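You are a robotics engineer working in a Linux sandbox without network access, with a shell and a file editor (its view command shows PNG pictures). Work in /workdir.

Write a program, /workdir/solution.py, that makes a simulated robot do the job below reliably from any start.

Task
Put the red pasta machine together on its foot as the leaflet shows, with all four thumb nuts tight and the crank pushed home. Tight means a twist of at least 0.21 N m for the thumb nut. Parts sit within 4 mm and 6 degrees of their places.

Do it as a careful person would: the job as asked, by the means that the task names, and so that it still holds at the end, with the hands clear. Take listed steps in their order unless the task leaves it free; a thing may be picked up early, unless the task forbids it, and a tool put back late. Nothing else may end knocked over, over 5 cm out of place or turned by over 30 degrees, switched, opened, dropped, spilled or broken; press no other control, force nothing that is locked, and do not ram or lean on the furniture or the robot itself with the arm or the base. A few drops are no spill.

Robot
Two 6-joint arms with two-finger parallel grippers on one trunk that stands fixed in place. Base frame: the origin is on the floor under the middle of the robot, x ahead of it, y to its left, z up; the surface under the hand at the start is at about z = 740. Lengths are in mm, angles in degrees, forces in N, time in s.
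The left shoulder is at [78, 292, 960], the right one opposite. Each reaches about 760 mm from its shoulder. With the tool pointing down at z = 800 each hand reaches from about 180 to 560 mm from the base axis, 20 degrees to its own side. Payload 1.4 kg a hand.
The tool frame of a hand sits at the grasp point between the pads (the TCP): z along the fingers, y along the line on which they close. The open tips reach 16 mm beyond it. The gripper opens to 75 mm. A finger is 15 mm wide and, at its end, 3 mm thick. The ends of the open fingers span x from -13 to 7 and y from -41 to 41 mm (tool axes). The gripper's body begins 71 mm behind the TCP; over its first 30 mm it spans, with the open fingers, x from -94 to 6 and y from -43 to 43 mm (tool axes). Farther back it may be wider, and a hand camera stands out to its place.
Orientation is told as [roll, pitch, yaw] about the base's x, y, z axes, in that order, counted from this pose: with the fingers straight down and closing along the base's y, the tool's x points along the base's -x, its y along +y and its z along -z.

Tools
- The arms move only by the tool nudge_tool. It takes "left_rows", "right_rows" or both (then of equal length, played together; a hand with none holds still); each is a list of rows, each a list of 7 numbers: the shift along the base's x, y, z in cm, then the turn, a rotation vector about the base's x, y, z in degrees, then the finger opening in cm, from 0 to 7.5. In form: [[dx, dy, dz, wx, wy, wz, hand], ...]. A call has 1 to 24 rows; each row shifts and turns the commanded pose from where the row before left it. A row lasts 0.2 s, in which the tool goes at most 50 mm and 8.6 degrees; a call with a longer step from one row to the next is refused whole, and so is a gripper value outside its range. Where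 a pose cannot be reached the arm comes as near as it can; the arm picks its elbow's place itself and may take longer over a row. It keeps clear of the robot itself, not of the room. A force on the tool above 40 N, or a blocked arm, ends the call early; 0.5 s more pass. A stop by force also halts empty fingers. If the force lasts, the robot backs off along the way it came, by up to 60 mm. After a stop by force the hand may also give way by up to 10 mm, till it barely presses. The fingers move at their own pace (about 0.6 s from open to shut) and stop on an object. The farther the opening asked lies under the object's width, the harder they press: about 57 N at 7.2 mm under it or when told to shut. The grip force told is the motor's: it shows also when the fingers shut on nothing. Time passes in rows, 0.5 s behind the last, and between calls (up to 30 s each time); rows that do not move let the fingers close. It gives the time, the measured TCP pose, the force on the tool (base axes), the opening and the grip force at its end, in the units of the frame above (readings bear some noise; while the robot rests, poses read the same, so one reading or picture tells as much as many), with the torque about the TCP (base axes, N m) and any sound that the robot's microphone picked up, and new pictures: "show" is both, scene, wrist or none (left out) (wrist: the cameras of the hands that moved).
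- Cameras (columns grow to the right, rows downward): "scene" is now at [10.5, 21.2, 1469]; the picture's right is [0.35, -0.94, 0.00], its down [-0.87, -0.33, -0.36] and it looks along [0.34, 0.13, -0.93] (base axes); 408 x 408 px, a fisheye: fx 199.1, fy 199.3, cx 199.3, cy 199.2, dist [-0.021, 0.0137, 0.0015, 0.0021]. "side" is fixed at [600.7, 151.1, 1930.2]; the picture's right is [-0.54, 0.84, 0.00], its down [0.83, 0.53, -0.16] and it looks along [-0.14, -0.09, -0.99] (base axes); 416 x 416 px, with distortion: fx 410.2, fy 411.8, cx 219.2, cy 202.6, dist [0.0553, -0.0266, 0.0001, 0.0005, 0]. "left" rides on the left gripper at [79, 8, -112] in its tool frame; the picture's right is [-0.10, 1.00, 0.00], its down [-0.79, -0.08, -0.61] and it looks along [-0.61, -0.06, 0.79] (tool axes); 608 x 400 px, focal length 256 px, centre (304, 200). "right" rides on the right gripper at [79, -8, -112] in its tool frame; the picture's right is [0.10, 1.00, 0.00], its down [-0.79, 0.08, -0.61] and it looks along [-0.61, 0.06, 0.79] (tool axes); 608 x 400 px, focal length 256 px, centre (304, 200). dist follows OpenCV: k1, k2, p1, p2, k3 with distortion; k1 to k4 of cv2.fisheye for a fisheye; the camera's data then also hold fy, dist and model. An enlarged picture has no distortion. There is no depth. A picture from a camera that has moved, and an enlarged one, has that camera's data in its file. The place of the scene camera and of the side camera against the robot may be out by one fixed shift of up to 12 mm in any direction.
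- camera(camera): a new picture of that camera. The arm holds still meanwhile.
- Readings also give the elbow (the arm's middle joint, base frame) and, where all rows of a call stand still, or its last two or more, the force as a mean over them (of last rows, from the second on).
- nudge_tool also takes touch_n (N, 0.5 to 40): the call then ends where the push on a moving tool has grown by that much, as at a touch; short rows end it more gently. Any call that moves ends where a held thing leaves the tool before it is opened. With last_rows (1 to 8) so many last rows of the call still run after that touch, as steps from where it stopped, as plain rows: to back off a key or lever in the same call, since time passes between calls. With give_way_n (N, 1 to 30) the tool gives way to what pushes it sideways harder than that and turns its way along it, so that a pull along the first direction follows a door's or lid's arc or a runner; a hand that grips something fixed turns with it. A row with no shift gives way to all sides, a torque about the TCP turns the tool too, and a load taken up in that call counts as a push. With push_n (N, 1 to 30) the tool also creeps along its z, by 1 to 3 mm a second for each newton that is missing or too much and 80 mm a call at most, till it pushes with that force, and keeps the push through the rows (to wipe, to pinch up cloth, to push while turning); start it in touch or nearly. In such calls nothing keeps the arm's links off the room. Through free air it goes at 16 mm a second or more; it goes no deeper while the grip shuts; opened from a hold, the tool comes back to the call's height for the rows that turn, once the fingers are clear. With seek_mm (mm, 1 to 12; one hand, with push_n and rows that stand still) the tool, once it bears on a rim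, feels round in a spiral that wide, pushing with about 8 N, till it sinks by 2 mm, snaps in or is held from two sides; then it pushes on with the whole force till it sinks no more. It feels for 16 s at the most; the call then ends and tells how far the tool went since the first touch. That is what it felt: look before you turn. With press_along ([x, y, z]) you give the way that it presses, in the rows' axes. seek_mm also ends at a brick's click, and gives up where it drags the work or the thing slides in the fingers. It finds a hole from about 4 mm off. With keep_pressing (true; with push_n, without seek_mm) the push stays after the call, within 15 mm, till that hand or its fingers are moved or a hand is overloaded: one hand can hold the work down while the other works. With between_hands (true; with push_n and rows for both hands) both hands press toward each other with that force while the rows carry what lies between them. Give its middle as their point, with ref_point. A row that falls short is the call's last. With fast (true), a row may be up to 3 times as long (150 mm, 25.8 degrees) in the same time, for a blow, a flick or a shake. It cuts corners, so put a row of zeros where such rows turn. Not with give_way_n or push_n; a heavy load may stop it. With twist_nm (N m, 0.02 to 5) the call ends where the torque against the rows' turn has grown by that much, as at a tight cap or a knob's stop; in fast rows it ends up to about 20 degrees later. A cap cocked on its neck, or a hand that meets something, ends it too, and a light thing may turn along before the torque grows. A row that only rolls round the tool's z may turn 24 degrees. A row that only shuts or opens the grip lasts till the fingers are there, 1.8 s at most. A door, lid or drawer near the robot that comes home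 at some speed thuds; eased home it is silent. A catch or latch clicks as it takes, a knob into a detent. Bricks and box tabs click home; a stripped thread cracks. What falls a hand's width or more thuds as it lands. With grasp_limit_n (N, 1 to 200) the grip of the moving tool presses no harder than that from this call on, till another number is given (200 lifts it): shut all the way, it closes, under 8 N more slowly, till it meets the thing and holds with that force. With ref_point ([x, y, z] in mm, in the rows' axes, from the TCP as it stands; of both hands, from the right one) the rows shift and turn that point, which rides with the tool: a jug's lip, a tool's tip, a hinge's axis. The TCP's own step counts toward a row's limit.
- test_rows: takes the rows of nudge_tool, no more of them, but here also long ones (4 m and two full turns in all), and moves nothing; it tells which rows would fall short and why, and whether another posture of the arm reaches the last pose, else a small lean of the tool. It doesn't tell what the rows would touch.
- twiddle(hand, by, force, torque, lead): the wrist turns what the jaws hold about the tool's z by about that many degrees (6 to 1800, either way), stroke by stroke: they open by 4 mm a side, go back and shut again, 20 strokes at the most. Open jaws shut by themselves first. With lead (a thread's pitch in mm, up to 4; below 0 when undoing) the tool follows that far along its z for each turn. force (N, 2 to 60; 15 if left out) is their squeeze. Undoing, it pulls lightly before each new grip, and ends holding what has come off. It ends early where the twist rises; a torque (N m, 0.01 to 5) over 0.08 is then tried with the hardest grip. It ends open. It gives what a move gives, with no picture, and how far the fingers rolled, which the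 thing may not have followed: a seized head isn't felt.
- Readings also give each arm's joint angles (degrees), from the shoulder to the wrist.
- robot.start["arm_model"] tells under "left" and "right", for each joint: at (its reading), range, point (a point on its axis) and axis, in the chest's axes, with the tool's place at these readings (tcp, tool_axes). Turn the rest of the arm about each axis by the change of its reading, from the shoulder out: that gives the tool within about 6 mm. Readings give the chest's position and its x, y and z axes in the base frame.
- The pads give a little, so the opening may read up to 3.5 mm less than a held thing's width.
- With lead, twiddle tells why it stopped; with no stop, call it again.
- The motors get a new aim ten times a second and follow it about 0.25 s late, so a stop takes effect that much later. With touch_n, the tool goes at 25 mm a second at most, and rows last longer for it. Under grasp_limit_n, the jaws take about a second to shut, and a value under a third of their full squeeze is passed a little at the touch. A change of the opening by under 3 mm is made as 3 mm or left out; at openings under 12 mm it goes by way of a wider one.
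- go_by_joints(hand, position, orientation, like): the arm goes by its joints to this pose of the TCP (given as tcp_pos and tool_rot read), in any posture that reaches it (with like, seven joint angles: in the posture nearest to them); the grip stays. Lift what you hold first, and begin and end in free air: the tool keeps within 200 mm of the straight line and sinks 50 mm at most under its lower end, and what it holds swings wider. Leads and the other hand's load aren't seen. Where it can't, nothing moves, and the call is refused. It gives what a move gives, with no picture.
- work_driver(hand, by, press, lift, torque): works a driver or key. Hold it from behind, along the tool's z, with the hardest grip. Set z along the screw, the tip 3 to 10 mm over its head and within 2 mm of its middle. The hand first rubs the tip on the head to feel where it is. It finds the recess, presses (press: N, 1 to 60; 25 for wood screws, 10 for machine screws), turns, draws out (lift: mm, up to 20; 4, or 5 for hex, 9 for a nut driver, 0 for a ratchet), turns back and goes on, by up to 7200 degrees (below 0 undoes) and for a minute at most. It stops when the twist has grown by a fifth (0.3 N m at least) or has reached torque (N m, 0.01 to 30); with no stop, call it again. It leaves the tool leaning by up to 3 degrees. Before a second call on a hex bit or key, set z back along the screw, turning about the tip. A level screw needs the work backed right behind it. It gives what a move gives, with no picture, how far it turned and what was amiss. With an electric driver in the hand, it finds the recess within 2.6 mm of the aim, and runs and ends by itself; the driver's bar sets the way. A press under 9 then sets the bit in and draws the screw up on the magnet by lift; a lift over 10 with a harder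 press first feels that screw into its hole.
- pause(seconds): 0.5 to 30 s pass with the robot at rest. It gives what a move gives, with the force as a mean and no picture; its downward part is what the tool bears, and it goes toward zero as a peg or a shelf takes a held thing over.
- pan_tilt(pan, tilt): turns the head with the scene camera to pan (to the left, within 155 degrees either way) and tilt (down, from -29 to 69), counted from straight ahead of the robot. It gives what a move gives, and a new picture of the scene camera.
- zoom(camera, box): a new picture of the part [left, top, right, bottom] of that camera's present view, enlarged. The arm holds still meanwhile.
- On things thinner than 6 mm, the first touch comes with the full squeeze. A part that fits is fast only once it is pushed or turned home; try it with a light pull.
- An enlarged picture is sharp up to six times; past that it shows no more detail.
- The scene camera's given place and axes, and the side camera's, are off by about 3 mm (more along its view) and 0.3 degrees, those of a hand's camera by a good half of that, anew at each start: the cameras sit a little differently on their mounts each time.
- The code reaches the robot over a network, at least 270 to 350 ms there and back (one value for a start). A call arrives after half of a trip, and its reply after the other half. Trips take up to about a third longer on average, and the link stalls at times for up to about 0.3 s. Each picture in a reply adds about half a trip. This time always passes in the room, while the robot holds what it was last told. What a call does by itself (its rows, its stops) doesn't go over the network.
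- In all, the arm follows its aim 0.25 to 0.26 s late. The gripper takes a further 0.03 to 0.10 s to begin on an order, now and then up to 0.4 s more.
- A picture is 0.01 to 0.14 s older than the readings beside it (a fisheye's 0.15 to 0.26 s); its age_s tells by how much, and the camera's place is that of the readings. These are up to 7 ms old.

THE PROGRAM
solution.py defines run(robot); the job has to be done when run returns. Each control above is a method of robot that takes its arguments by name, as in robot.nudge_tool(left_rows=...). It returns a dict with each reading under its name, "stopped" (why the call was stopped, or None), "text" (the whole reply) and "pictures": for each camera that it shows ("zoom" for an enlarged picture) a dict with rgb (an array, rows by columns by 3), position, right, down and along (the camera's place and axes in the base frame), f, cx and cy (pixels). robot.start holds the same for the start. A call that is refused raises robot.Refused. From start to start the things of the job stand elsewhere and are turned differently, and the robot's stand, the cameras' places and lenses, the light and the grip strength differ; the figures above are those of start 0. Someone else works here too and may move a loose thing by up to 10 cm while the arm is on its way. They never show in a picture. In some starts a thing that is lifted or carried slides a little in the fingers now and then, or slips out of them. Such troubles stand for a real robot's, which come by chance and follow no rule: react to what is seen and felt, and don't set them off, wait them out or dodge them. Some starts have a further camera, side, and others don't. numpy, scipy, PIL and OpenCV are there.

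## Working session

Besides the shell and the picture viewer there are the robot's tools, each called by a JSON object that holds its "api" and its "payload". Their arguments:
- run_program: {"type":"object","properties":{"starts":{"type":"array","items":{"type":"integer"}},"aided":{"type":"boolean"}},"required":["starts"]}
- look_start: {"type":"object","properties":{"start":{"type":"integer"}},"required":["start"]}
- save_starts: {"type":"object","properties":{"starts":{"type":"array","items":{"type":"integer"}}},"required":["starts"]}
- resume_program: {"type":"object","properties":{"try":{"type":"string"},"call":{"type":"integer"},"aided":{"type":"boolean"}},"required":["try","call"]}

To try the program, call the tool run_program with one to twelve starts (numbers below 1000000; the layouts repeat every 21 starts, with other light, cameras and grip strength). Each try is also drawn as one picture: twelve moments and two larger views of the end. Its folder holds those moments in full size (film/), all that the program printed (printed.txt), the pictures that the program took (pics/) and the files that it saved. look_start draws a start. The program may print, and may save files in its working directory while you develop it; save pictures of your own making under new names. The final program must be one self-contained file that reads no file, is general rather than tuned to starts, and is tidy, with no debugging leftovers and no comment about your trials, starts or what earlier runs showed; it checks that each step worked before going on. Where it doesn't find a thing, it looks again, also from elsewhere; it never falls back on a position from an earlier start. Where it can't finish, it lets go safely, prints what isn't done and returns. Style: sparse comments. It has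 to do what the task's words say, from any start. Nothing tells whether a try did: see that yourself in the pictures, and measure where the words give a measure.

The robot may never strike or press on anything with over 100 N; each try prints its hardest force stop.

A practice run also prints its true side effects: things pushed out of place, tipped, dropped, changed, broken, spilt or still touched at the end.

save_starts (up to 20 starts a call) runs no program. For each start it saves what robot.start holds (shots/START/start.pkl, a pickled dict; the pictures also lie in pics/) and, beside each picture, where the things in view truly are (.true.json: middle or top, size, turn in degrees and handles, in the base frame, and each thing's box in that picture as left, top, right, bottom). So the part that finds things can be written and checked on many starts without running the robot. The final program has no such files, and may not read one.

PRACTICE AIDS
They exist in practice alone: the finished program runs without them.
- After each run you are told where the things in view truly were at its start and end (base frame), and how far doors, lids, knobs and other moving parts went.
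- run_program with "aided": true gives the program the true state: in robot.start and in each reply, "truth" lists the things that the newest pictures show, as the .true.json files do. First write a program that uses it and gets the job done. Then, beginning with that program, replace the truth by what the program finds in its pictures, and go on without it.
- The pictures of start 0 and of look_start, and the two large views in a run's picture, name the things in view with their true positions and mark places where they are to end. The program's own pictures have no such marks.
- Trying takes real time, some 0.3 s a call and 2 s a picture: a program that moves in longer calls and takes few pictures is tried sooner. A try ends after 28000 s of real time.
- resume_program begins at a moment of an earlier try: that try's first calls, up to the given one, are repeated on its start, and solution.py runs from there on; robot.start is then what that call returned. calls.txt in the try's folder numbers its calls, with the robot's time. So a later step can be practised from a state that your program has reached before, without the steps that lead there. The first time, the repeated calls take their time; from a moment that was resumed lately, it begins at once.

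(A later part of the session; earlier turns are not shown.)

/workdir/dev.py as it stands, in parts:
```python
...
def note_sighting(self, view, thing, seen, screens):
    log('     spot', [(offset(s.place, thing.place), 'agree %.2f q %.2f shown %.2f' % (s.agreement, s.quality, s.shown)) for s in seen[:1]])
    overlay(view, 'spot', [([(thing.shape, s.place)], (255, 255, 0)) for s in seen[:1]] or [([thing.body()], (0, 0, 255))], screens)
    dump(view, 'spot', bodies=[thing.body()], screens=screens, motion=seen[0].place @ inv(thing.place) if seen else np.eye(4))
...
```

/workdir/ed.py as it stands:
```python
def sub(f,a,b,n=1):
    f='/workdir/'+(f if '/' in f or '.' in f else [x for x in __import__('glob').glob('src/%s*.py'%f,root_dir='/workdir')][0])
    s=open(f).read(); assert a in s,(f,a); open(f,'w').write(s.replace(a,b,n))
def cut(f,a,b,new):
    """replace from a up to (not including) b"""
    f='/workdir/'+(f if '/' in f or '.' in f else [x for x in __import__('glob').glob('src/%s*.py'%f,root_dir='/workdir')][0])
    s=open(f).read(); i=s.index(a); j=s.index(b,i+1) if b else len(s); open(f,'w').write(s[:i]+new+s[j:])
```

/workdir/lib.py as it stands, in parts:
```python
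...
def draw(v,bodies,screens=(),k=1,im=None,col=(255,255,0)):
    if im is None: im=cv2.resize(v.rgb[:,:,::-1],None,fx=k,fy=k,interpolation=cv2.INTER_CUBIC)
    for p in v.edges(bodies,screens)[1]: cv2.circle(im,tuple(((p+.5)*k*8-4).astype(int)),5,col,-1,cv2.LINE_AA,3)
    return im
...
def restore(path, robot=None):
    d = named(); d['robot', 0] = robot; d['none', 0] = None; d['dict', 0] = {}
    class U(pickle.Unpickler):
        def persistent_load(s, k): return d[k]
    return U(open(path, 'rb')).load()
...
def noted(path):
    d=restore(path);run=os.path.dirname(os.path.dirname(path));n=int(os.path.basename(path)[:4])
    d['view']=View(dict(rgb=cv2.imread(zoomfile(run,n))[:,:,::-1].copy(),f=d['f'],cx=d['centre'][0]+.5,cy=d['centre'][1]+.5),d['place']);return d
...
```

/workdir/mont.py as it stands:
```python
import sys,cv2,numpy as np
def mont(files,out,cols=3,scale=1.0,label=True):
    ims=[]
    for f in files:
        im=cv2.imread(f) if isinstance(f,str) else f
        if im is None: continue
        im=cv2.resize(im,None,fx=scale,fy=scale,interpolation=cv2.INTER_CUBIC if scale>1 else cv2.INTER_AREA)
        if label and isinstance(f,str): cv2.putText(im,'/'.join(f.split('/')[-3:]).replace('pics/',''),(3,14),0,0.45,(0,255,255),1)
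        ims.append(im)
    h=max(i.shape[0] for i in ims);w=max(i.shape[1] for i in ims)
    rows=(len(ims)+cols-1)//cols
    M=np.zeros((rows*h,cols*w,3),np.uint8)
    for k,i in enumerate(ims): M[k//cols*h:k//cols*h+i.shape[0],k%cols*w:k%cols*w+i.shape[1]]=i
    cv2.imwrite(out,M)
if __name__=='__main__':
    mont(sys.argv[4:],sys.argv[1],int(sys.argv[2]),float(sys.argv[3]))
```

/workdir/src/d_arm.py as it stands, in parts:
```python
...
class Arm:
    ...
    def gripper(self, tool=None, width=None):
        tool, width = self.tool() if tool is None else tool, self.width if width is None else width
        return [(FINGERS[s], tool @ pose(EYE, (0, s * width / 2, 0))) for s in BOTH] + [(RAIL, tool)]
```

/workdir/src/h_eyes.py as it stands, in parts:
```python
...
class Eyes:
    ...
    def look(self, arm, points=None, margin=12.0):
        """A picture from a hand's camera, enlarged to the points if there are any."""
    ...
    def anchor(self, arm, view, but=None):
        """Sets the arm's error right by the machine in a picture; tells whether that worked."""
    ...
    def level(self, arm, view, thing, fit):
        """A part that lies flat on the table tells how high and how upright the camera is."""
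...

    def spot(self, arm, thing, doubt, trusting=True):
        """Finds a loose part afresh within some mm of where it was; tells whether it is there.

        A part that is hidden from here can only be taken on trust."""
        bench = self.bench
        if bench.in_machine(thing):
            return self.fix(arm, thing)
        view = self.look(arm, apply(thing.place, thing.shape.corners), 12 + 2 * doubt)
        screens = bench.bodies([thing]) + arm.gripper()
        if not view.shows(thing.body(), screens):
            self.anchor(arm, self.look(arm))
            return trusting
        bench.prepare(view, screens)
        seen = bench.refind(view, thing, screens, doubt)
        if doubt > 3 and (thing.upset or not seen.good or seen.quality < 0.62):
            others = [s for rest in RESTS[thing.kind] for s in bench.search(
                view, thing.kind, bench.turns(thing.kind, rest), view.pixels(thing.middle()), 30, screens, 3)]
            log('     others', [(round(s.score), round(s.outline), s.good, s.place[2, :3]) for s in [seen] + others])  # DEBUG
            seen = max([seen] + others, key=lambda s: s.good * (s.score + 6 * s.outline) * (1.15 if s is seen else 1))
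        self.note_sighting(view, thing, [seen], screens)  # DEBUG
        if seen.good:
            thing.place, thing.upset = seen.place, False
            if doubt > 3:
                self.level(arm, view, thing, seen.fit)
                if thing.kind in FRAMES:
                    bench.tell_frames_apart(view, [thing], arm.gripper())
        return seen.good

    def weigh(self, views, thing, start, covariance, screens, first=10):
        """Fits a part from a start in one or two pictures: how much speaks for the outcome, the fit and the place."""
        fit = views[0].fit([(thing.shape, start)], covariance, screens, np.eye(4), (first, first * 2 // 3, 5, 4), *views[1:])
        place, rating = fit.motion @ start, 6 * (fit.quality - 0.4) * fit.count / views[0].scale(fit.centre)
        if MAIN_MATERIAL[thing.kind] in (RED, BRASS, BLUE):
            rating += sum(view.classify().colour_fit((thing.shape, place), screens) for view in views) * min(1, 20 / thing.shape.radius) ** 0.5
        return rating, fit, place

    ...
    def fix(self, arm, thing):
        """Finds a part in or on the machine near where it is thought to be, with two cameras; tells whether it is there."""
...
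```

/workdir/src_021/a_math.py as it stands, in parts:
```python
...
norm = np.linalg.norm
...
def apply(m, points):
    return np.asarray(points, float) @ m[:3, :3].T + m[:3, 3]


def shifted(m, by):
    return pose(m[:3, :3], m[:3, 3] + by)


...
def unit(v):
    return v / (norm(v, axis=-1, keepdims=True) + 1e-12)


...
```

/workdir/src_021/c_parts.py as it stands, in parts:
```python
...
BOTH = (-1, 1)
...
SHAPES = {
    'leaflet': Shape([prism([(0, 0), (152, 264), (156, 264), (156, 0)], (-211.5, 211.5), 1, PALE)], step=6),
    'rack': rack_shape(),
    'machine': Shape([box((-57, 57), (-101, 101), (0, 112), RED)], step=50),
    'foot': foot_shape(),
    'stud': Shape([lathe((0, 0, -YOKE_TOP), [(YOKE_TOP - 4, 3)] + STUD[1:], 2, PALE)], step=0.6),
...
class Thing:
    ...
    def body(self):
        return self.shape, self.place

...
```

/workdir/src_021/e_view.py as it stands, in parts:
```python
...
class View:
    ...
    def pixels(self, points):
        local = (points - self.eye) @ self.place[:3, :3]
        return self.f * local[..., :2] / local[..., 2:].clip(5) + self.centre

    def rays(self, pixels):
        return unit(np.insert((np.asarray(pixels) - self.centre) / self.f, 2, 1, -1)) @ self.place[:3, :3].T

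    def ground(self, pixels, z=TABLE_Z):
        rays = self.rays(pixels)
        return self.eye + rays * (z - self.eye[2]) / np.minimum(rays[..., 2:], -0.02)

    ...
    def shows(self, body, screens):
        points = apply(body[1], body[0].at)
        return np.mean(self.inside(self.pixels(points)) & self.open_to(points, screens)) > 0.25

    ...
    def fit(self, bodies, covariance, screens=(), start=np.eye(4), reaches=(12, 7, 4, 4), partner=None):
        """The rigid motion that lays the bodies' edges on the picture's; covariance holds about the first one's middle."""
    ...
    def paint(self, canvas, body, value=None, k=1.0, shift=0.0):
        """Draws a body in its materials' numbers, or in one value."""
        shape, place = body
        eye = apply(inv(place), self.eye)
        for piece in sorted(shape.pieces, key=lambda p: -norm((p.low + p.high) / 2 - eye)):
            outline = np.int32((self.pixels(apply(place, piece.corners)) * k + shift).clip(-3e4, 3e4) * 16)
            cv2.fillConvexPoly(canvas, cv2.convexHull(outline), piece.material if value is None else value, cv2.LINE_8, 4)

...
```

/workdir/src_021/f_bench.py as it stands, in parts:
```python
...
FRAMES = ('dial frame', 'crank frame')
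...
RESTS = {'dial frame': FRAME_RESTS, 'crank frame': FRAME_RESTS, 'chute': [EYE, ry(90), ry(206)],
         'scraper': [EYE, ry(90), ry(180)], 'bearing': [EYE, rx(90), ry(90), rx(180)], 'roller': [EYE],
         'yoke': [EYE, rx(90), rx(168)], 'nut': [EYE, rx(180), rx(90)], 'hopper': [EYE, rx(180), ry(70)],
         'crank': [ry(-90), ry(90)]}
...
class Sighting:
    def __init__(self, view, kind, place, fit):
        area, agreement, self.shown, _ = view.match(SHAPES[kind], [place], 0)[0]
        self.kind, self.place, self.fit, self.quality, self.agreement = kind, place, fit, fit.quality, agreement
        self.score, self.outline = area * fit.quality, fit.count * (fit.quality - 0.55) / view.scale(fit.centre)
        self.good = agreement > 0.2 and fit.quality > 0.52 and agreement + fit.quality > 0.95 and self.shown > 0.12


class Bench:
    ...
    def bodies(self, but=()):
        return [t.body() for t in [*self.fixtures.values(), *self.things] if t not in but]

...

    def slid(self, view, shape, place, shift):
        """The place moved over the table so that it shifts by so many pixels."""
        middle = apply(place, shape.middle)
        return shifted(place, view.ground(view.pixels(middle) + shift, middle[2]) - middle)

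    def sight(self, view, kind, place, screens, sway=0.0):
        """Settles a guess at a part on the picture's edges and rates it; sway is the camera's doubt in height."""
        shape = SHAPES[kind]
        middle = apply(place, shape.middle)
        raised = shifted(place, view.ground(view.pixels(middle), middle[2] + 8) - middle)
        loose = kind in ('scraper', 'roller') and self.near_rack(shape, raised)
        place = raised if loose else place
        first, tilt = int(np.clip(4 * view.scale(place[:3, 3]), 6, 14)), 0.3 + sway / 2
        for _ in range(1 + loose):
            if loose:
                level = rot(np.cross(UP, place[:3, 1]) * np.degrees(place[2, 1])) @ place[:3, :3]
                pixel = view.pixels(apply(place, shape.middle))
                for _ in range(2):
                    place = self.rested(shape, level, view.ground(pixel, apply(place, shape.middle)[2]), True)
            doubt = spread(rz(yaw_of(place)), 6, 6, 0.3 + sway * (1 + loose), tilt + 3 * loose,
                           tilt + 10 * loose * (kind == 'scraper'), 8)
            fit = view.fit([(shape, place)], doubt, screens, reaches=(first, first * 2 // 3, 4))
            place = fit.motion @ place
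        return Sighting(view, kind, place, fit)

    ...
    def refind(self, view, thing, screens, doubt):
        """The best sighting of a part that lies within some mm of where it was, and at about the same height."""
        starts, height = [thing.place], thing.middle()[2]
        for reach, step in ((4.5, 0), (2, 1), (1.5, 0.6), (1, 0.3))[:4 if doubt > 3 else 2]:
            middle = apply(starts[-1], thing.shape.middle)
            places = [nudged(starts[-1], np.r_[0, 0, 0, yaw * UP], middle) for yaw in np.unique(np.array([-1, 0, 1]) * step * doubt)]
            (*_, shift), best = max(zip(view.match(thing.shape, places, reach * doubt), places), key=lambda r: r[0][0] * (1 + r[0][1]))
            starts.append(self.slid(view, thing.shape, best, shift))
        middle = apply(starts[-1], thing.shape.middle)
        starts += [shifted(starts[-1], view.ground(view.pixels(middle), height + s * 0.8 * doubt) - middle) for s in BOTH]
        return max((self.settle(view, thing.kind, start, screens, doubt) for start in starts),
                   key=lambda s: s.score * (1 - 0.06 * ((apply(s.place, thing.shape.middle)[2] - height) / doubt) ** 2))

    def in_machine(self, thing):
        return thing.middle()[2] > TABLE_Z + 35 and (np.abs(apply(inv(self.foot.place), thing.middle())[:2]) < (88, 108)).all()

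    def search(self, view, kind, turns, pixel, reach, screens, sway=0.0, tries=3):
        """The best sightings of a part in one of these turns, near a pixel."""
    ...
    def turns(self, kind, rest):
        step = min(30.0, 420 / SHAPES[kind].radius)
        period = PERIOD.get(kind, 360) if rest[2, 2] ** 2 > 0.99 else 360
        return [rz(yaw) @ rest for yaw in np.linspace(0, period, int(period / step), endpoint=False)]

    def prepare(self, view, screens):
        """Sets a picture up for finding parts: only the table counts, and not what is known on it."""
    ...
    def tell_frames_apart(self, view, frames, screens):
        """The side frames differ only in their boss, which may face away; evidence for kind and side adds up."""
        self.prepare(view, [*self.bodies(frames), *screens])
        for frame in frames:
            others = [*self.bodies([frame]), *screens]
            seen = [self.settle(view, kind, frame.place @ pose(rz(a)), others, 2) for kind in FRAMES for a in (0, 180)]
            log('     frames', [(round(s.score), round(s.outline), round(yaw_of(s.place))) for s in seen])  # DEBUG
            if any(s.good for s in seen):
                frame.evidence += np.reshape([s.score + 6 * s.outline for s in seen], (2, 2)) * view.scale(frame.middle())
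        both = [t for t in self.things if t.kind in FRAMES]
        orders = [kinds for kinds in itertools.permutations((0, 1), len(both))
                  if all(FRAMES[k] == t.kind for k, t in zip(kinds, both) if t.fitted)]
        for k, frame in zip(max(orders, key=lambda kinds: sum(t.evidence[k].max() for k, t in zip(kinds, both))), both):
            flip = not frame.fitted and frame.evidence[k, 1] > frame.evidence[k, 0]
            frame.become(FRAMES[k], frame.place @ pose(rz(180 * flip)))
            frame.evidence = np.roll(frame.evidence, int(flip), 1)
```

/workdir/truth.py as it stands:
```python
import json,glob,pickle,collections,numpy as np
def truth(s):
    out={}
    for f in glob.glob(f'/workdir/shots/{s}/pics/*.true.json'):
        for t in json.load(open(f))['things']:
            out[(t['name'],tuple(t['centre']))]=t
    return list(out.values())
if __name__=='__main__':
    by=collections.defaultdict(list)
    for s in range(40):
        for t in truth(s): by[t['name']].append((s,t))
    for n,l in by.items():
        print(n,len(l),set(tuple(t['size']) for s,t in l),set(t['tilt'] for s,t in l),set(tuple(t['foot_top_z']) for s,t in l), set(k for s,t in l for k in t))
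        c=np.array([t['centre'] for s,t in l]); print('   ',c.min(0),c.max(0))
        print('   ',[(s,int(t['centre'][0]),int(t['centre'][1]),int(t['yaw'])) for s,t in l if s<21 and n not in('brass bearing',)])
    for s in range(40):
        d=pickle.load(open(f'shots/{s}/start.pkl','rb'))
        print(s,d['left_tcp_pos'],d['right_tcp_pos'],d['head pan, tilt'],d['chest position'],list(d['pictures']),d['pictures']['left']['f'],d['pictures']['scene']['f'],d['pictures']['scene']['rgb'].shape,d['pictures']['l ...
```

```bash
cd /workdir; cp -r src src_old; cat > e2.py <<'E'
from ed import *
sub('e_', """            outline = np.int32((self.pixels(apply(place, piece.corners)) * k + shift).clip(-3e4, 3e4) * 16)
            cv2.fillConvexPoly(""", """            corners = apply(place, piece.corners)
            ahead = (corners - self.eye) @ self.place[:3, 2] - 5
            if ahead.max() < 0:
                continue
            if ahead.min() < 0:
                i, j = np.nonzero((ahead[:, None] > 0) & (ahead < 0))
                cuts = corners[i] + (corners[j] - corners[i]) * np.c_[ahead[i] / (ahead[i] - ahead[j])]
                corners = np.vstack([corners[ahead > 0], cuts])
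            outline = np.int32((self.pixels(corners) * k + shift).clip(-1e5, 1e5) * 16)
            cv2.fillConvexPoly(""")
cut('f_', "    def slid(", "    def sight(", '''    def slid(self, view, shape, place, shift, rise=0.001):
        """The place moved so that it shifts by so many pixels: over the table, and by the share rise up or down."""
        middle = apply(place, shape.middle)
        ray = view.rays(view.pixels(middle) + shift)
        weighted = ray / (1, 1, rise ** 2)
        return shifted(place, view.eye + ray * (weighted @ (middle - view.eye)) / (weighted @ ray) - middle)

''')
sub('f_', "            starts.append(self.slid(view, thing.shape, best, shift))\n        middle = apply(starts[-1], thing.shape.middle)\n        starts += [shifted(starts[-1], view.ground(view.pixels(middle), height + s * 0.8 * doubt) - middle) for s in BOTH]\n",
 "            starts.append(self.slid(view, thing.shape, best, shift, 0.25))\n        ray = unit(apply(starts[-1], thing.shape.middle) - view.eye)\n        starts += [shifted(starts[-1], s * 0.8 * doubt * ray / max(-ray[2], 0.4)) for s in BOTH]\n")
sub('f_', "key=lambda s: s.score * (1 - 0.06 * ((apply(s.place, thing.shape.middle)[2] - height) / doubt) ** 2))",
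 "key=lambda s: s.worth - 0.06 * abs(s.worth) * ((apply(s.place, thing.shape.middle)[2] - height) / doubt) ** 2)")
sub('f_', "        self.good = agreement > 0.2", "        self.worth, self.sharp = self.score + 6 * self.outline, fit.quality > 0.62 and self.outline > 8\n        self.good = agreement > 0.2")
sub('f_', "[s.score + 6 * s.outline for s in seen]", "[s.worth for s in seen]")
cut('h_', "    def spot(", "    def weigh(", '''    def spot(self, arm, thing, doubt, trusting=True, again=True):
        """Finds a loose part afresh within some mm of where it was; tells whether it is there.

        A part that is hidden from here can only be taken on trust."""
        bench = self.bench
        if bench.in_machine(thing):
            return self.fix(arm, thing)
        view = self.look(arm, apply(thing.place, thing.shape.corners), 12 + 2 * doubt)
        screens = bench.bodies([thing]) + arm.gripper()
        if not view.shows(thing.body(), screens):
            self.anchor(arm, self.look(arm))
            return trusting
        bench.prepare(view, screens)
        seen = bench.refind(view, thing, screens, doubt)
        seen.good |= seen.sharp
        if doubt > 3 and (thing.upset or not seen.good or seen.quality < 0.62):
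            others = [s for rest in RESTS[thing.kind] for s in bench.search(
                view, thing.kind, bench.turns(thing.kind, rest), view.pixels(thing.middle()), 30, screens, 3)]
            log('     others', [(round(s.score), round(s.outline), s.good, s.place[2, :3]) for s in [seen] + others])  # DEBUG
            seen = max([seen] + others, key=lambda s: s.good * (1e4 + s.worth * (1.15 if s is seen else 1)))
        self.note_sighting(view, thing, [seen], screens)  # DEBUG
        if seen.good:
            thing.place, thing.upset = seen.place, False
            if doubt > 3:
                self.level(arm, view, thing, seen.fit)
                if thing.kind in FRAMES:
                    bench.tell_frames_apart(view, [thing], arm.gripper())
        elif again and doubt > 3 and self.anchor(arm, self.look(arm)):
            return self.spot(arm, thing, doubt, trusting, False)
        return seen.good

''')
E
python e2.py; cat > t_spot.py <<'E'
import sys
from lib import *
import lib
log=lambda *a:None; lib.log=log
out=[];k=0;t0=time.time()
for run in sys.argv[1:]:
    cks=sorted(glob.glob(f'runs/{run}/ck_*.pk'));bench=restore(cks[0]).bench
    L={int(l.split()[0]):l for l in open(f'runs/{run}/log.txt') if ' spot [' in l}
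    fs=sorted(glob.glob(f'runs/{run}/n/*_spot.pk'));prev=-9
    for f in fs[:60]:
        n=int(os.path.basename(f)[:4]);d=noted(f);v=d['view'];sh,pl=d['bodies'][0];kind=[a for a,b in SHAPES.items() if b is sh][0]
        doubt=2 if n-prev<4 else 5;prev=n
        th=Thing(kind,pl);bench.prepare(v,d['screens']);s=bench.refind(v,th,d['screens'],doubt)
        import re;a,q,shown=map(float,re.findall(r'agree (\S+) q (\S+) shown ([0-9.]+)',L[n])[0]);old=a>0.2 and q>0.52 and a+q>0.95 and shown>0.12
        diff=norm(apply(s.place,sh.middle)-apply(d['motion']@pl,sh.middle));k+=1
        if old!=(s.good or s.sharp) or diff>2.5 or not old:
            print(run,n,kind,doubt,'old %d a %.2f q %.2f | new %d %d a %.2f q %.2f outline %.0f diff %.1f'%(old,a,q,s.good,s.sharp,s.agreement,s.quality,s.outline,diff),(apply(s.place,sh.middle)-th.middle()).round())
            im=draw(v,[(sh,d['motion']@pl)],d['screens'],col=(0,0,255));im=draw(v,[(sh,s.place)],d['screens'],im=im);cv2.imwrite(f'v/s_{run[-2:]}_{n}.jpg',im)
print(k,time.time()-t0)
E
rm -f v/s_*; export OMP_NUM_THREADS=1 OPENBLAS_NUM_THREADS=1; (python t_spot.py 021_start41 021_start37 021_start21 > /tmp/a.txt 2>&1 &  python t_spot.py 021_start30 021_start28 > /tmp/b.txt 2>&1; wait); cat /tmp/a.txt /tmp/b.txt | cut -c10-150
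```

```text
41 50 crank frame 5 old 0 a 0.56 q 0.30 | new 1 1 a 0.79 q 0.82 outline 119 diff 219.4 [-2. -2.  2.]
41 64 crank frame 2 old 0 a 0.00 q 0.25 | new 1 1 a 0.97 q 0.89 outline 69 diff 57.1 [-1. -1. -0.]
41 140 scraper 2 old 1 a 0.27 q 0.80 | new 0 1 a 0.17 q 0.82 outline 66 diff 4.0 [-1. 25.  1.]
37 27 nut 5 old 0 a 0.70 q 0.46 | new 0 0 a 0.56 q 0.43 outline -19 diff 28.5 [-6. 26. 10.]
37 66 dial frame 5 old 0 a 0.00 q 0.25 | new 1 1 a 0.75 q 0.83 outline 179 diff 42.0 [2. 2. 2.]
37 79 dial frame 5 old 0 a -0.00 q 0.24 | new 1 1 a 0.69 q 0.83 outline 183 diff 46.2 [3. 4. 3.]
21 20 nut 5 old 0 a -0.07 q 0.52 | new 0 0 a -0.07 q 0.53 outline -3 diff 0.0 [3. 0. 6.]
21 55 nut 2 old 0 a -1.00 q 0.12 | new 0 0 a -1.00 q 0.17 outline -57 diff 58.6 [ 0. -1. -0.]
21 61 nut 5 old 0 a -0.99 q 0.23 | new 0 0 a -0.99 q 0.24 outline -8 diff 1.5 [-45.   9.  -3.]
21 97 nut 5 old 1 a 0.55 q 0.72 | new 0 0 a -0.07 q 0.38 outline -25 diff 6.3 [-6. -4.  4.]
21 99 nut 2 old 1 a 0.72 q 0.63 | new 1 1 a 0.45 q 0.85 outline 48 diff 7.0 [-1. -2.  1.]
21 286 crank 5 old 0 a 0.05 q 0.72 | new 0 1 a 0.05 q 0.72 outline 80 diff 0.0 [ 2. -5.  4.]
21 300 crank 5 old 0 a 0.14 q 0.72 | new 0 1 a 0.13 q 0.72 outline 86 diff 0.4 [-8. -5.  3.]
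21 329 crank 5 old 0 a 0.07 q 0.34 | new 0 0 a 0.07 q 0.36 outline -108 diff 0.8 [ -7. -13.   2.]
21 405 crank 5 old 0 a 0.14 q 0.73 | new 0 1 a 0.14 q 0.73 outline 89 diff 0.0 [-8. -4.  3.]
21 435 crank 5 old 0 a 0.07 q 0.34 | new 0 0 a 0.04 q 0.35 outline -110 diff 2.6 [ -7. -13.   4.]
21 510 crank 5 old 0 a 0.11 q 0.72 | new 0 1 a 0.11 q 0.72 outline 85 diff 0.0 [-7. -4.  3.]
636407852173
30 168 scraper 5 old 1 a 0.83 q 0.83 | new 1 1 a 0.84 q 0.84 outline 113 diff 9.5 [-3.  3.  2.]
30 237 scraper 5 old 1 a 0.81 q 0.89 | new 1 1 a 0.80 q 0.89 outline 176 diff 2.7 [-6. -2.  3.]
30 284 bearing 5 old 1 a 0.81 q 0.86 | new 1 1 a 0.81 q 0.70 outline 36 diff 3.0 [-1.  6.  3.]
28 37 nut 5 old 1 a 0.48 q 0.69 | new 1 1 a 0.28 q 0.85 outline 51 diff 7.7 [5. 2. 7.]
28 48 nut 5 old 0 a 0.00 q 0.00 | new 0 0 a 0.00 q 0.00 outline -0 diff 5.1 [  2. -33.   2.]
28 73 nut 5 old 1 a 0.47 q 0.55 | new 0 0 a -0.01 q 0.50 outline -7 diff 112.0 [34.  7. 13.]
28 315 scraper 5 old 1 a 0.93 q 0.88 | new 1 1 a 0.93 q 0.87 outline 129 diff 2.8 [4. 0. 8.]
28 459 roller 5 old 1 a 0.59 q 0.84 | new 1 1 a 0.58 q 0.90 outline 101 diff 5.0 [-6. -1.  1.]
28 1117 nut 2 old 0 a -0.16 q 0.81 | new 0 1 a -0.16 q 0.82 outline 39 diff 0.0 [1. 1. 0.]
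461522102356
```

```bash
cd /workdir; python mont.py v/a.png 4 0.62 v/s_41_140.jpg v/s_37_27.jpg v/s_21_55.jpg v/s_21_97.jpg v/s_21_99.jpg v/s_30_168.jpg v/s_30_284.jpg v/s_28_37.jpg v/s_28_48.jpg v/s_28_73.jpg v/s_28_459.jpg v/s_28_1117.jpg; ./lg.sh 021_start28 25 80 "spot|==|TROU|above|dragged|found|others" | cut -c1-150; sed -n 1,400p src/g_plan.py | grep -n "def drag" 
```

```text
 33 70 == drag nut right [738.34 -49.08 748.5] [-75 -75 0] cost 27.5
 37 80 spot [(([9.58, 6.63, 3.66, -4.35, 2.43, -2.88]), 'agree 0.48 q 0.69 shown 1.00')]
 37 80 TROUBLE out of reach
 37 80 == drag nut right [748.29 -41.82 752.12] [-45 -45 0] cost 27.1
 40 90 spot [(([-6.95, -4.86, -0.43, 3.88, -3.7 , -8.67]), 'agree 0.63 q 0.83 shown 1.00')]
 42 94 spot [(([-0.35, -0.62, 1.06, 0.22, 0.16, 0.05]), 'agree 0.62 q 0.82 shown 0.73')]
 44 98 above [-0.74 -0.22 -1.24 0.99 -0.04 0.89] lean 59 [15.95 81.79 46.08 -10.04 83.49 88.76]
 45 102 dragged [-52.13 -43.57 -14.4 -0.79 2.46 0.78] of [-45 -45 0] [0.6 -0.3 -0.7]
 48 106 others [(0, 0, np.False_, ([0.01, 0. , 1.]))]
 48 106 spot [(([3.4 , -37.51, 0. , 0. , 0. , 0.]), 'agree 0.00 q 0.00 shown 0.00')]
 58 114 found [('nut', ([739.76, -48.29, 748.5]), ([-0., -0., 1.]))] missing []
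 58 114 == drag nut right [739.76 -48.29 748.5] [-75 -75 0] cost 28.8
 60 127 others [(173, 51, np.True_, ([0., -0., 1.])), (155, 36, np.True_, ([-0., -0., 1.]))]
 60 127 spot [(([3.63, 1.56, 3.41, -0.27, -0.01, -12.99]), 'agree 0.32 q 0.85 shown 1.00')]
 62 130 spot [(([2.09, 2.69, 0.51, -0.01, 0.04, -0.33]), 'agree 0.30 q 0.82 shown 1.00')]
 62 130 TROUBLE out of reach
 62 130 == drag nut right [743.86 -44.48 749.47] [-75 -75 0] cost 34.1
 64 133 spot [(([-1.48, -1.86, -0.42, -0.01, 0. , -0.42]), 'agree 0.37 q 0.85 shown 1.00')]
 66 137 spot [(([-1.29, -0.07, 0.64, 0.03, -0.03, -0.26]), 'agree 0.33 q 0.80 shown 1.00')]
 68 141 above [0.08 0.55 -2.33 0.07 0.02 -0.72] lean 60 [18.83 83.51 33.27 1.36 76.46 -29.32]
 70 148 dragged [-82.8 -74.27 -14.71 -0.45 2.46 0.25] of [-75 -75 0] [1.4 -0.4 -0.7]
 73 152 others [(126, 1, np.True_, ([-0.03, 0. , 1.])), (-16, -18, np.False_, ([-0.04, -0.02, -1.])), (-13, -38, np.False_, ([0., 1., -0.])), (-10, -4
 73 152 spot [(([112.37, 84.19, -8.28, 0.79, 1.39, 7.41]), 'agree 0.47 q 0.55 shown 1.00')]
 73 152 == dial frame left from [403.75 157.49 770.88] to [509.82 81.01 788.] cost 4.7 final 1 rough 0 gap 9 lean 18 18 slant [0. 0. 0.] pinch [-30. 0
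```

View /workdir/v/a.png

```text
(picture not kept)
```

```bash
cd /workdir; sed -n 260,374p src/g_plan.py
```

```text
        if len(i):
            tips = finger_centres(tools[i], np.minimum(widths[i] + 18, 75))
            wide = self.clearance(tips, np.tile(FINGER_BALLS[:, 3], 2), [thing], 3, False) > 2.5
            gaps[i[wide]], cost[i[~wide]] = 9, cost[i[~wide]] + 2
            cost[i] += 5 * self.unseen(thing, apply(place, thing.shape.middle), raised(tools[i], 20 * UP))
            cost[i] += ((40 - q[i, 2]).clip(0) / 6) ** 2
        if len(i) and grasps.tools is not grasps.grips:
            swung = carried(tools[i] @ np.linalg.inv(grasps.grips[among[i]]), thing.shape.at[::len(thing.shape.at) // 40])
            cost[i] += 6 * (self.clearance(swung, 0, [thing], 3, False) < 2)
        return cost + grasps.costs[among], gaps

    def drops(self, arm, thing, grips, widths, costs, targets, limit=np.inf, leeway=0.0, enough=1):
        """The cost of each pair of a grip and a target; room for the hand is checked till enough cheap ones are found."""
        places, away = np.array([t.place for t in targets]), np.array([t.way * t.entry for t in targets])
        tools = places[None] @ grips[:, None]
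        q, cost = self.strain(arm, tools, away, 46 - 8 * leeway, 5.5 - 1.5 * leeway)
        postures = [q]
        if targets[0].final:
            cost = cost + (6 * (tools[..., 2, :3] @ GAZE + 0.5).clip(0)) ** 2
        if targets[0].turned:
            cost = cost + stroke_costs(q[..., 5], np.isfinite(cost))
        if targets[0].onward is not None:
            q, more = self.strain(arm, raised(tools, np.array([t.onward for t in targets])), HOVER * UP, 35, 4 - leeway)
            postures, cost = postures + [q], cost + more / 4
        cost = (cost + costs[:, None] + [t.cost for t in targets]).ravel()
        order, total = np.argsort(cost)[:8000], np.full(len(cost), np.inf)
        for start in range(0, len(order), 200):
            i = order[start:start + 200]
            i = i[cost[i] + 0.8 < min(limit, np.sort(total)[:enough][-1])]
            if not len(i):
                break
            width = widths[i // len(targets)]
            room = leeway + np.min([self.arm_clearance(arm, q.reshape(-1, 6)[i], [width, width + 5], [thing], 6) for q in postures], 0)
            total[i] = cost[i] + np.where(room > 0.3, 5 / room.clip(0.3), np.inf)
        return np.where(total < limit, total, np.inf).reshape(len(grips), -1)

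    def best_target(self, arm, targets, leeway=2.0):
        """The best of the targets for the part in a hand, if it can reach any."""
        if not targets:
            return None
        costs = self.drops(arm, arm.held, inv(arm.in_hand)[None], np.array([arm.width + 2]), np.zeros(1), targets, leeway=leeway)
        return targets[np.argmin(costs)] if np.isfinite(costs).any() else None

    def pickable(self, thing, grasps, place):
        """Per arm, the grasps that it can take on a part at a place: indices, costs and finger gaps."""
        among, options = np.flatnonzero((place @ grasps.tools)[:, 2, 2] < -0.1), {}
        for arm in self.arms:
            cost, gaps = self.picks(arm, thing, place, grasps, among)
            cost += thing.shunned(arm, grasps.tools[among])
            i = np.argsort(cost)[:np.isfinite(cost).sum()]
            if len(i):
                options[arm] = among[i], cost[i], gaps[i]
        return options

    def hardship(self, thing, place):
        """How hard a part at a place will be to pinch once the machine stands."""
        self.bench.fixtures['machine'] = Thing('machine', self.bench.foot.place)
        options = self.pickable(thing, self.grasps(thing.kind), place)
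        del self.bench.fixtures['machine']
        return min((costs[0] for _, costs, _ in options.values()), default=np.inf)

    def best_move(self, thing, grasps, options, targets, most=2000):
        best = None
        for arm, (among, costs, gaps) in options.items():
            i = np.flatnonzero(~(grasps.rough[among] & targets[0].final))[:most]
            if len(i):
                total = self.drops(arm, thing, grasps.grips[among[i]], grasps.widths[among[i]], costs[i], targets,
                                   best.cost if best else np.inf)
                g, t = np.unravel_index(np.argmin(total), total.shape)
                if np.isfinite(total[g, t]):
                    best = Move(arm, grasps, among[i[g]], gaps[i[g]], targets[t], total[g, t])
        return best

    def spots(self, thing, rests, count=140):
        """Free places on the table's near part to set a part down at."""
        shape, yaws = thing.shape, range(0, 360, 30)
        turned = np.array([self.bench.rested(shape, rz(a) @ r, np.zeros(3)) for r in rests for a in yaws])
        grid = np.mgrid[280:500:25, -500:501:25, :1].reshape(3, -1).T
        places = np.concatenate([raised(turned, at) for at in grid[self.bench.on_table(grid, 35)]])
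        points = carried(places, shape.at[::len(shape.at) // 40])
        room = np.where(self.bench.on_table(points, 15).all(1), self.clearance(points, 0, [thing], 45, False), 0)
        room[(self.bench.floor(points) > TABLE_Z).any(1)] = 0
        room = np.minimum(room, self.bench.foot.shape.distance(apply(inv(self.bench.foot.place), points)).min(1) / 1.6)
        places, room = places[room > 14], room[room > 14]
        chosen = np.argsort(-room - 35 * RANDOM.random(len(room)))
        return [Target(places[i], 60 / room[i]) for i in chosen[:count * 4]]

    def finishing_costs(self, thing, goals, spots):
        """What it would cost to take a part from each spot to its goal, going by reach alone at the spot."""
        grasps, places = self.grasps(thing.kind), np.array([s.place for s in spots])
        best = np.full(len(spots), np.inf)
        for arm in self.arms:
            among = np.flatnonzero(~grasps.rough)
            costs = self.drops(arm, thing, grasps.tools[among], grasps.widths[among], grasps.costs[among], goals, 30, 0, 1000).min(1)
            i = np.argsort(costs)[:min(np.isfinite(costs).sum(), 150)]
            if len(i):
                tools = places[:, None] @ grasps.tools[among[i]]
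                low = carried(tools.reshape(-1, 4, 4), LOWEST)[..., 2].min(1).reshape(tools.shape[:2]) < TABLE_Z + 0.7
                best = np.minimum(best, (self.strain(arm, tools, HOVER * UP)[1] + costs[i] + np.where(low, np.inf, 0)).min(1))
        return best

    def waystations(self, thing, goals):
        """Spots to set a part down at, each with what it would still cost from there."""
        nearest = nearest_rest(thing)
        spots = self.spots(thing, [RESTS[thing.kind][0]] + [nearest] * (nearest is not RESTS[thing.kind][0]))
        left = self.finishing_costs(thing, goals, spots) if spots else np.array([])
        good = np.array([s.place for s, cost in zip(spots, left) if np.isfinite(cost)])
        for spot, cost in zip(spots, left):
            if np.isinf(cost):
                apart = (3 - np.einsum('nij,ij->n', good[:, :3, :3], spot.place[:3, :3])
                         + norm(good[:, :3, 3] - spot.place[:3, 3], axis=1) / 150).min() if len(good) else 0
                cost = 25 + 3 * apart
            spot.cost += cost
        return spots
```

```bash
cd /workdir; sed -n 409,585p src/g_plan.py
```

```text
    def plan(self, thing, goals, aside=False):
        """The next move for a part: to its goal or, where that is out of reach or awkward, to a better place."""
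        grasps = self.grasps(thing.kind)
        options = self.pickable(thing, grasps, thing.place)
        direct = None if aside else self.best_move(thing, grasps, options, goals)
        if direct and direct.cost < 13 + 6 * (thing.moves + (thing.kind == 'crank')):
            return direct
        moves, tiers = [direct], [(grasps, options)]
        if min((costs[0] for _, costs, _ in options.values()), default=np.inf) > 14 and thing.kind not in ROUND:
            grasps = grasps.slanted(thing.shape, lambda tools: self.within_reach(thing.place @ tools))
            tiers.append((grasps, self.pickable(thing, grasps, thing.place)))
        spots = any(options for _, options in tiers) and self.waystations(thing, goals)
        moves += [self.best_move(thing, grasps, options, spots, 120) for grasps, options in tiers if spots]
        return min(filter(None, moves), key=lambda move: move.cost + move.target.final * (3 - 6 * thing.moves), default=None)

    def within_reach(self, tools):
        low = carried(tools.reshape(-1, 4, 4), LOWEST)[..., 2].min(1).reshape(tools.shape[:-2]) < TABLE_Z
        return ~low & np.any([np.isfinite(self.strain(arm, tools, HOVER * UP)[1]) for arm in self.arms], 0)

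    def slide_room(self, thing, shifts):
        points = apply(thing.place, thing.shape.at[::len(thing.shape.at) // 60]) + shifts[:, None]
        return np.where(self.bench.on_table(points, 20).all(1), self.clearance(points, 0, [thing], 40, False), -np.inf)

    def slides(self, thing):
        """Ways over the table to where a part is easier to pinch, best first: a cost and the shifts along each."""
        shifts = np.mgrid[-210:121:15, -270:271:15, :1].reshape(3, -1).T
        start, room = np.argmin(norm(shifts, axis=1)), self.slide_room(thing, shifts)
        free, toll, apart = room > min(4, room[start] - 0.5), 1 + 15 / room.clip(1), norm(shifts[:, None] - shifts, axis=2)
        far, before = dijkstra((apart < 22) * np.outer(free, free) * apart * (toll + toll[:, None]) / 60, indices=start,
                               return_predecessors=True)
        x, y, _ = (thing.middle() + shifts).T
        least, rated = far + 20 / room.clip(2) + (np.hypot(x - 60, np.abs(y) - 300) - 560).clip(0) / 12, []
        ends = [i for i in np.argsort(least) if np.isfinite(least[i]) and i != start and not (shifts[i] % 30).any()]
        for end in ends[:120]:
            if sum(cost < least[end] + 8 for cost, _ in rated) > 2:
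                break
            way = [end]
            while way[-1] != start:
                way.append(before[way[-1]])
            rated.append((least[end] + 1.5 * self.hardship(thing, shifted(thing.place, shifts[end])), shifts[way[::-1]]))
        return sorted((r for r in rated if np.isfinite(r[0])), key=lambda r: r[0])

    def drag(self, thing):
        """How to begin sliding a part to a better place: cost, arm, tool pose at the touch, and shift."""
        best, place = (np.inf, None, None, None), thing.place
        for cost, way in self.slides(thing)[:8]:
            touches, at = [], 0
            while at < len(way) - 1 and cost < best[0]:
                thing.place, options = shifted(place, way[at]), []
                for to in sorted({min(at + k, len(way) - 1) for k in (8, 5, 3, 2, 1)}, reverse=True):
                    if not options or min(o[0] for o in options) > 16:
                        options.append((*self.touch(thing, way[to] - way[at]), to))
                *touch, at = min(options, key=lambda o: o[0] - o[4])
                cost, touches = cost + 3 + touch[0], touches + [touch]
            thing.place = place
            if cost < best[0]:
                best = (cost, *touches[0][1:])
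        return best

    def touch(self, thing, shift):
        """How to slide a part straight along under the shut fingers."""
        shape, middle, way, best = thing.shape, thing.middle(), unit(shift), (np.inf, None, None, shift)
        room = self.slide_room(thing, np.linspace(0, 1, 15)[:, None] * shift)
        if room.min() < min(3, room[0] - 1):
            return best
        half = (shape.high - shape.low) / 2 * (np.abs(thing.place[2, :3]) < 0.7)
        sizes = [np.linspace(-h + 6, h - 6, 2 * int(min(h / 12, 2)) + 1) if h > 14 else [0] for h in half]
        tops, options = apply(thing.place, shape.middle + np.array(list(itertools.product(*sizes)))), []
        if thing.kind == 'nut':
            tops = [middle + 6 * rz(a) @ way for a in (180, 120, -120, 60, -60)]
        for top in tops:
            under = [depth_along([thing.body()], top + 100 * UP + a * way, -UP[None])[0] for a in (0, 1)]
            if np.isfinite(under).all():
                cost = norm(np.cross(top - middle, way)) / 6 + max(0, (middle - top) @ way - 6) / 8 + 12 * max(0, under[1] - under[0])
                options.append((cost, top + (100 - under[0]) * UP))
        for (cost, point), arm in itertools.product(sorted(options, key=lambda o: o[0]), self.arms):
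            if cost + 4 < best[0]:
                strain, tool = self.fingertip(arm, thing, point, shift)
                best = min(best, (cost + strain, arm, tool, shift), key=lambda b: b[0])
        return best

    def fingertip(self, arm, thing, point, shift):
        """The best way for an arm to hold its shut fingers on a point and on along a shift, and its cost."""
        heading = np.degrees(np.arctan2(point[1] - 300 * arm.side, point[0] - 60))
        turns = rz(heading) @ FINGERTIP_TURNS
        corners = np.einsum('nij,kj->nki', turns, [(x, y, 16) for x in (-6, 6) for y in (-2.8, 2.8)])
        weights = np.exp(-corners[..., 2:] + corners[..., 2:].min(1, keepdims=True))
        tools = np.tile(np.eye(4), (len(turns), 1, 1))
        tools[:, :3, :3], tools[:, :3, 3] = turns, point - np.sum(corners * weights, 1) / weights.sum(1)
        cost = np.maximum(*[self.strain(arm, raised(tools, at), 38 * UP, 26, 2)[1] for at in (0 * shift, shift)])
        i = np.argsort(cost)[:min(np.isfinite(cost).sum(), 300)]
        room = np.full(len(i), 6.0)
        for at, but in [(share * shift, [thing]) for share in (0, 1, 0.5, 0.25, 0.75)] + [(8 * UP, [])]:
            if len(i):
                room = np.minimum(room, self.arm_clearance(arm, arm.joints(raised(tools[i], at)), [0], but, 6))
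                i, room = i[room > 0.5], room[room > 0.5]
        cost = cost[i] + 8 / room + 5 * self.unseen(thing, point, raised(tools[i], 20 * UP))
        return (cost.min(), tools[i[np.argmin(cost)]]) if len(i) else (np.inf, None)


FINGERTIP_TURNS = np.array([ry(-lean) @ rx(roll) @ rz(spin) @ DOWN for lean in [0, 12, 22, 31, *range(38, 66, 3)]
                            for roll in range(-36, 37, 12) for spin in range(-110, 111, 20)])
RANDOM = np.random.default_rng(1)
# The corners of the hand that can be lowest.
LOWEST = np.array([(6, 0, 16), (-6, 0, 16), (-25, 0, -5), (-65, 0, -38), (-100, 0, -62), (110, 0, -105)], float)


# ---------------------------------------------------------------- the leaflet's steps

# Per part: how far from its seat it meets narrow places, with how much it feels along x and y at each,
# and how closely it has to be aimed at the first.
GATES = {'dial frame': ({STUD_TOP: (1, 1)}, (1.2, 1.2, 1, 2, 2, 1.5)), 'crank frame': ({STUD_TOP: (1, 1)}, (1.2, 1.2, 1, 2, 2, 1.5)),
         'chute': ({62: (0.4, 1), 4: (1, 0.4)}, (2, 1.0, 1, 2.5, 3, 1.2)),
         'scraper': ({22: (1, 0.4), 12: (0.5, 1)}, (1.1, 1.2, 1, 0.7, 4, 0.5)),
         'bearing': ({10: (1, 1)}, (1.0, 1.0, 1, 2.5, 2.5, 1.5)),
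         'roller': ({18: (1, 0.6), 6.4: (0.4, 1)}, (1.3, 1.0, 1, 1.5, 8, 0.8)),
         'yoke': ({41.5: (1, 1)}, (1.2, 1.2, 1, 2, 2, 1.5)), 'nut': ({9.5: (1, 1)}, (0.8, 0.8, 1, 2.5, 2.5, 20)),
         'hopper': ({9: (1, 1)}, (1.3, 1.3, 1, 1.5, 3, 0.9)), 'crank': ({21.4: (1, 1)}, (1.2, 1, 1.2, 2, 10, 2))}


ROUND = {'nut': Z, 'roller': Y, 'crank': Y}


def misfit(thing, seat):
    """How far a part is from its seat; 1 is as far as may be."""
    off = offset(inv(seat) @ thing.place, np.eye(4))
    off[3:] *= 1 - ROUND.get(thing.kind, 0)
    return max(norm(thing.middle() - apply(seat, thing.shape.middle)) / 3.2, norm(off[3:]) / 5)


def lead_ins(kind):
    """Ways into a close fit, told at its gate: the pose to land in, then stages of pose, sideways wrench and rows.

    Held askew, the part dips a corner in, and is pushed along till the walls line it up."""
    def dipped(turn, corner, at):
        return pose(turn, at - turn @ corner)

    ways = []
    for a, b in itertools.product(BOTH, BOTH) if kind == 'bearing' else ():
        first = dipped(ry(4.5 * a) @ rx(-6.5 * b), (11.5 * a, 7 * b, 0), (9.9 * a, 5.4 * b, -1.3))
        push = np.array([2.4 * a, 2.4 * b, 0, 0, 0, 0])
        ways.append((first, [(shifted(first, (2 * a, 2 * b, -2.5)), push, 9), (pose(EYE, -5 * UP), push / 2, 5)]))
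    for a in BOTH if kind == 'scraper' else ():
        first, push = dipped(ry(22 * a), (2 * a, 0, 0), (0, 0, -0.5)), np.array([2.0 * a, 0, 0, 0, 0, 0])
        ways.append((first, [(shifted(first, (1.5 * a, 0, -3)), push, 7), (pose(EYE, (0.5 * a, 0, -5)), push / 2, 8)]))
    return ways


def goals_for(kind, seat):
    """The poses in which a part sits right, or from which it drops or swings into its seat."""
    entry = max(GATES[kind][0]) + 14
    if kind == 'crank':
        turned = {a: seat @ pose(ry(a)) for a in range(-110, 111, 10)}
        return [Target(place, abs(a) / 14, entry, -seat[:3, 1], place,
                       onward=apply(turned[np.clip(a, -30, 30)], HANDLE) - apply(place, HANDLE)) for a, place in turned.items()]
    turns = [rz(a) for a in range(0, 360, 15 if kind == 'nut' else PERIOD.get(kind, 360))]
    if kind == 'roller':
        turns = [turn @ ry(a) for turn in turns for a in range(-60, 61, 12)]
    drops = {'chute': (0, 2, 4, 6), 'roller': (0, 6, 12)}.get(kind, (0,))
    return [Target(seat @ pose(turn, drop * UP), drop / 3, entry - drop, UP, seat @ pose(turn), kind == 'nut')
            for turn in turns for drop in drops]


STEPS = [[('dial frame', (0, STUD_Y, 0), 0), ('crank frame', (0, -STUD_Y, 0), 180)],
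         [('chute', (0, 0, 0), 0)],
         [('scraper', (a * ROLLER_X, 0, 40), 0) for a in (1, -1)],
         [('bearing', (a * ROLLER_X, b * STUD_Y, 52), 0) for a in (1, -1) for b in BOTH],
         [('roller', (a * ROLLER_X, 0, 68.1), 0) for a in (1, -1)],
         [('yoke', (0, b * STUD_Y, FRAME_TOP), 0) for b in BOTH],
         [('nut', (a * STUD_X, b * STUD_Y, YOKE_TOP), 0) for a in (1, -1) for b in BOTH],
         [('hopper', (0, 0, YOKE_TOP - 8.2), 0)],
         [('crank', (0, -110, 30), 0)]]
```

```bash
cd /workdir; cat t_fetch.py; grep -h -A12 "== drag" runs/0*/log.txt | grep -E "== drag|dragged" | sed -E 's/ +/ /g; s/\[ /[/g; s/([0-9])\.[0-9]*/\1/g' | cut -c1-90 | head -50
```

```text
from lib import *
def pc(P,t): return min([v[1][0] for v in P.pickable(t,P.grasps(t.kind),t.place).values()],default=np.inf)
def log(*a): pass
for s in [int(a) for a in sys.argv[1:]] or range(21):
    b,P=world(s);out=[];job=Job.__new__(Job);job.bench,job.planner,job.arms=b,P,P.arms;job.to_do=[x for st in STEPS for x in st];t0=time.time();n=[0]
    class H:
        def drag(s,t,arm,tool,shift): out.append('drag %s(%d,%d) %s lean %d by %d,%d'%(t.kind,*t.middle()[:2],arm.name[0],lean(tool),*shift[:2]));t.place=shifted(t.place,shift);n[0]+=1
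    def carry(t,m,g):
        sl=rotvec(inv(m.grip)@m.tool);n[0]+=1
        if m.cost>21 or norm(sl)>1 or m.rough: out.append('%s%s(%d,%d) %s c%d %d>%d%s'%('' if m.target.final else '~',t.kind,*t.middle()[:2],m.arm.name[0],m.cost,lean(t.place@m.tool),lean(m.target.place@m.grip),' SLANT %d,%d'%(sl[0],sl[2]) if norm(sl)>1 else ''))
        t.place=m.target.place;t.moves+=1
        if m.target.final: t.place=m.target.seat;t.fitted=True;job.to_do.pop(0)
    job.hands,job.carry=H(),carry
    try:
        while job.clear_back(): pass
        while job.to_do and n[0]<60: job.mount(job.to_do[0][0],job.seat(job.to_do[0]))
    except Trouble as e: out.append('!!! %s'%e)
    print('L%d moves %d %.0fs:'%(s,n[0],time.time()-t0),'; '.join(out),flush=True)
 11 10 == drag nut left [637 72 748 ] [15 -45 0] cost 34
 30 50 == drag nut left [637 72 748 ] [15 -75 0] cost 30
 11 10 == drag nut right [619 -41 748 ] [0 -60 0] cost 19
 30 49 == drag nut right [619 -41 748 ] [0 -60 0] cost 19
 11 10 == drag scraper right [733 1 747] [-30 0 0] cost 76
 181 400 == drag scraper right [747 9 747] [-15 0 0] cost 97
 196 440 == drag scraper right [738 -4 747] [-15 0 0] cost 77
 235 483 == drag nut right [773 -346 748 ] [-120 0 0] cost 21
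 244 509 dragged [-127 8 -13 0 2 1] of [-120 0 0] [0 0 -0]
 11 11 == drag nut left [635 73 748 ] [15 -45 0] cost 45
 30 56 == drag nut left [635 73 748 ] [15 -75 0] cost 37
 39 84 dragged [19 -75 0 -0 -0 0] of [15 -75 0] [2 -1 0]
 73 146 == drag nut right [739 -48 748 ] [-120 0 0] cost 21
 81 173 dragged [-125 -4 -14 -0 2 -0] of [-120 0 0] [-1 -0 -1]
 95 184 == drag nut right [716 -48 748] [-90 0 0] cost 19
 97 196 == drag nut right [716 -48 753] [-120 0 0] cost 21
 104 214 dragged [-127 -5 -16 -0 2 -0] of [-120 0 0] [0 0 -2 ]
 33 70 == drag nut right [738 -49 748 ] [-75 -75 0] cost 27
 37 80 == drag nut right [748 -41 752] [-45 -45 0] cost 27
 45 102 dragged [-52 -43 -14 -0 2 0] of [-45 -45 0] [0 -0 -0]
 58 114 == drag nut right [739 -48 748 ] [-75 -75 0] cost 28
 62 130 == drag nut right [743 -44 749] [-75 -75 0] cost 34
 70 148 dragged [-82 -74 -14 -0 2 0] of [-75 -75 0] [1 -0 -0]
 11 11 == drag nut right [617 -40 748 ] [0 -60 0] cost 20
```

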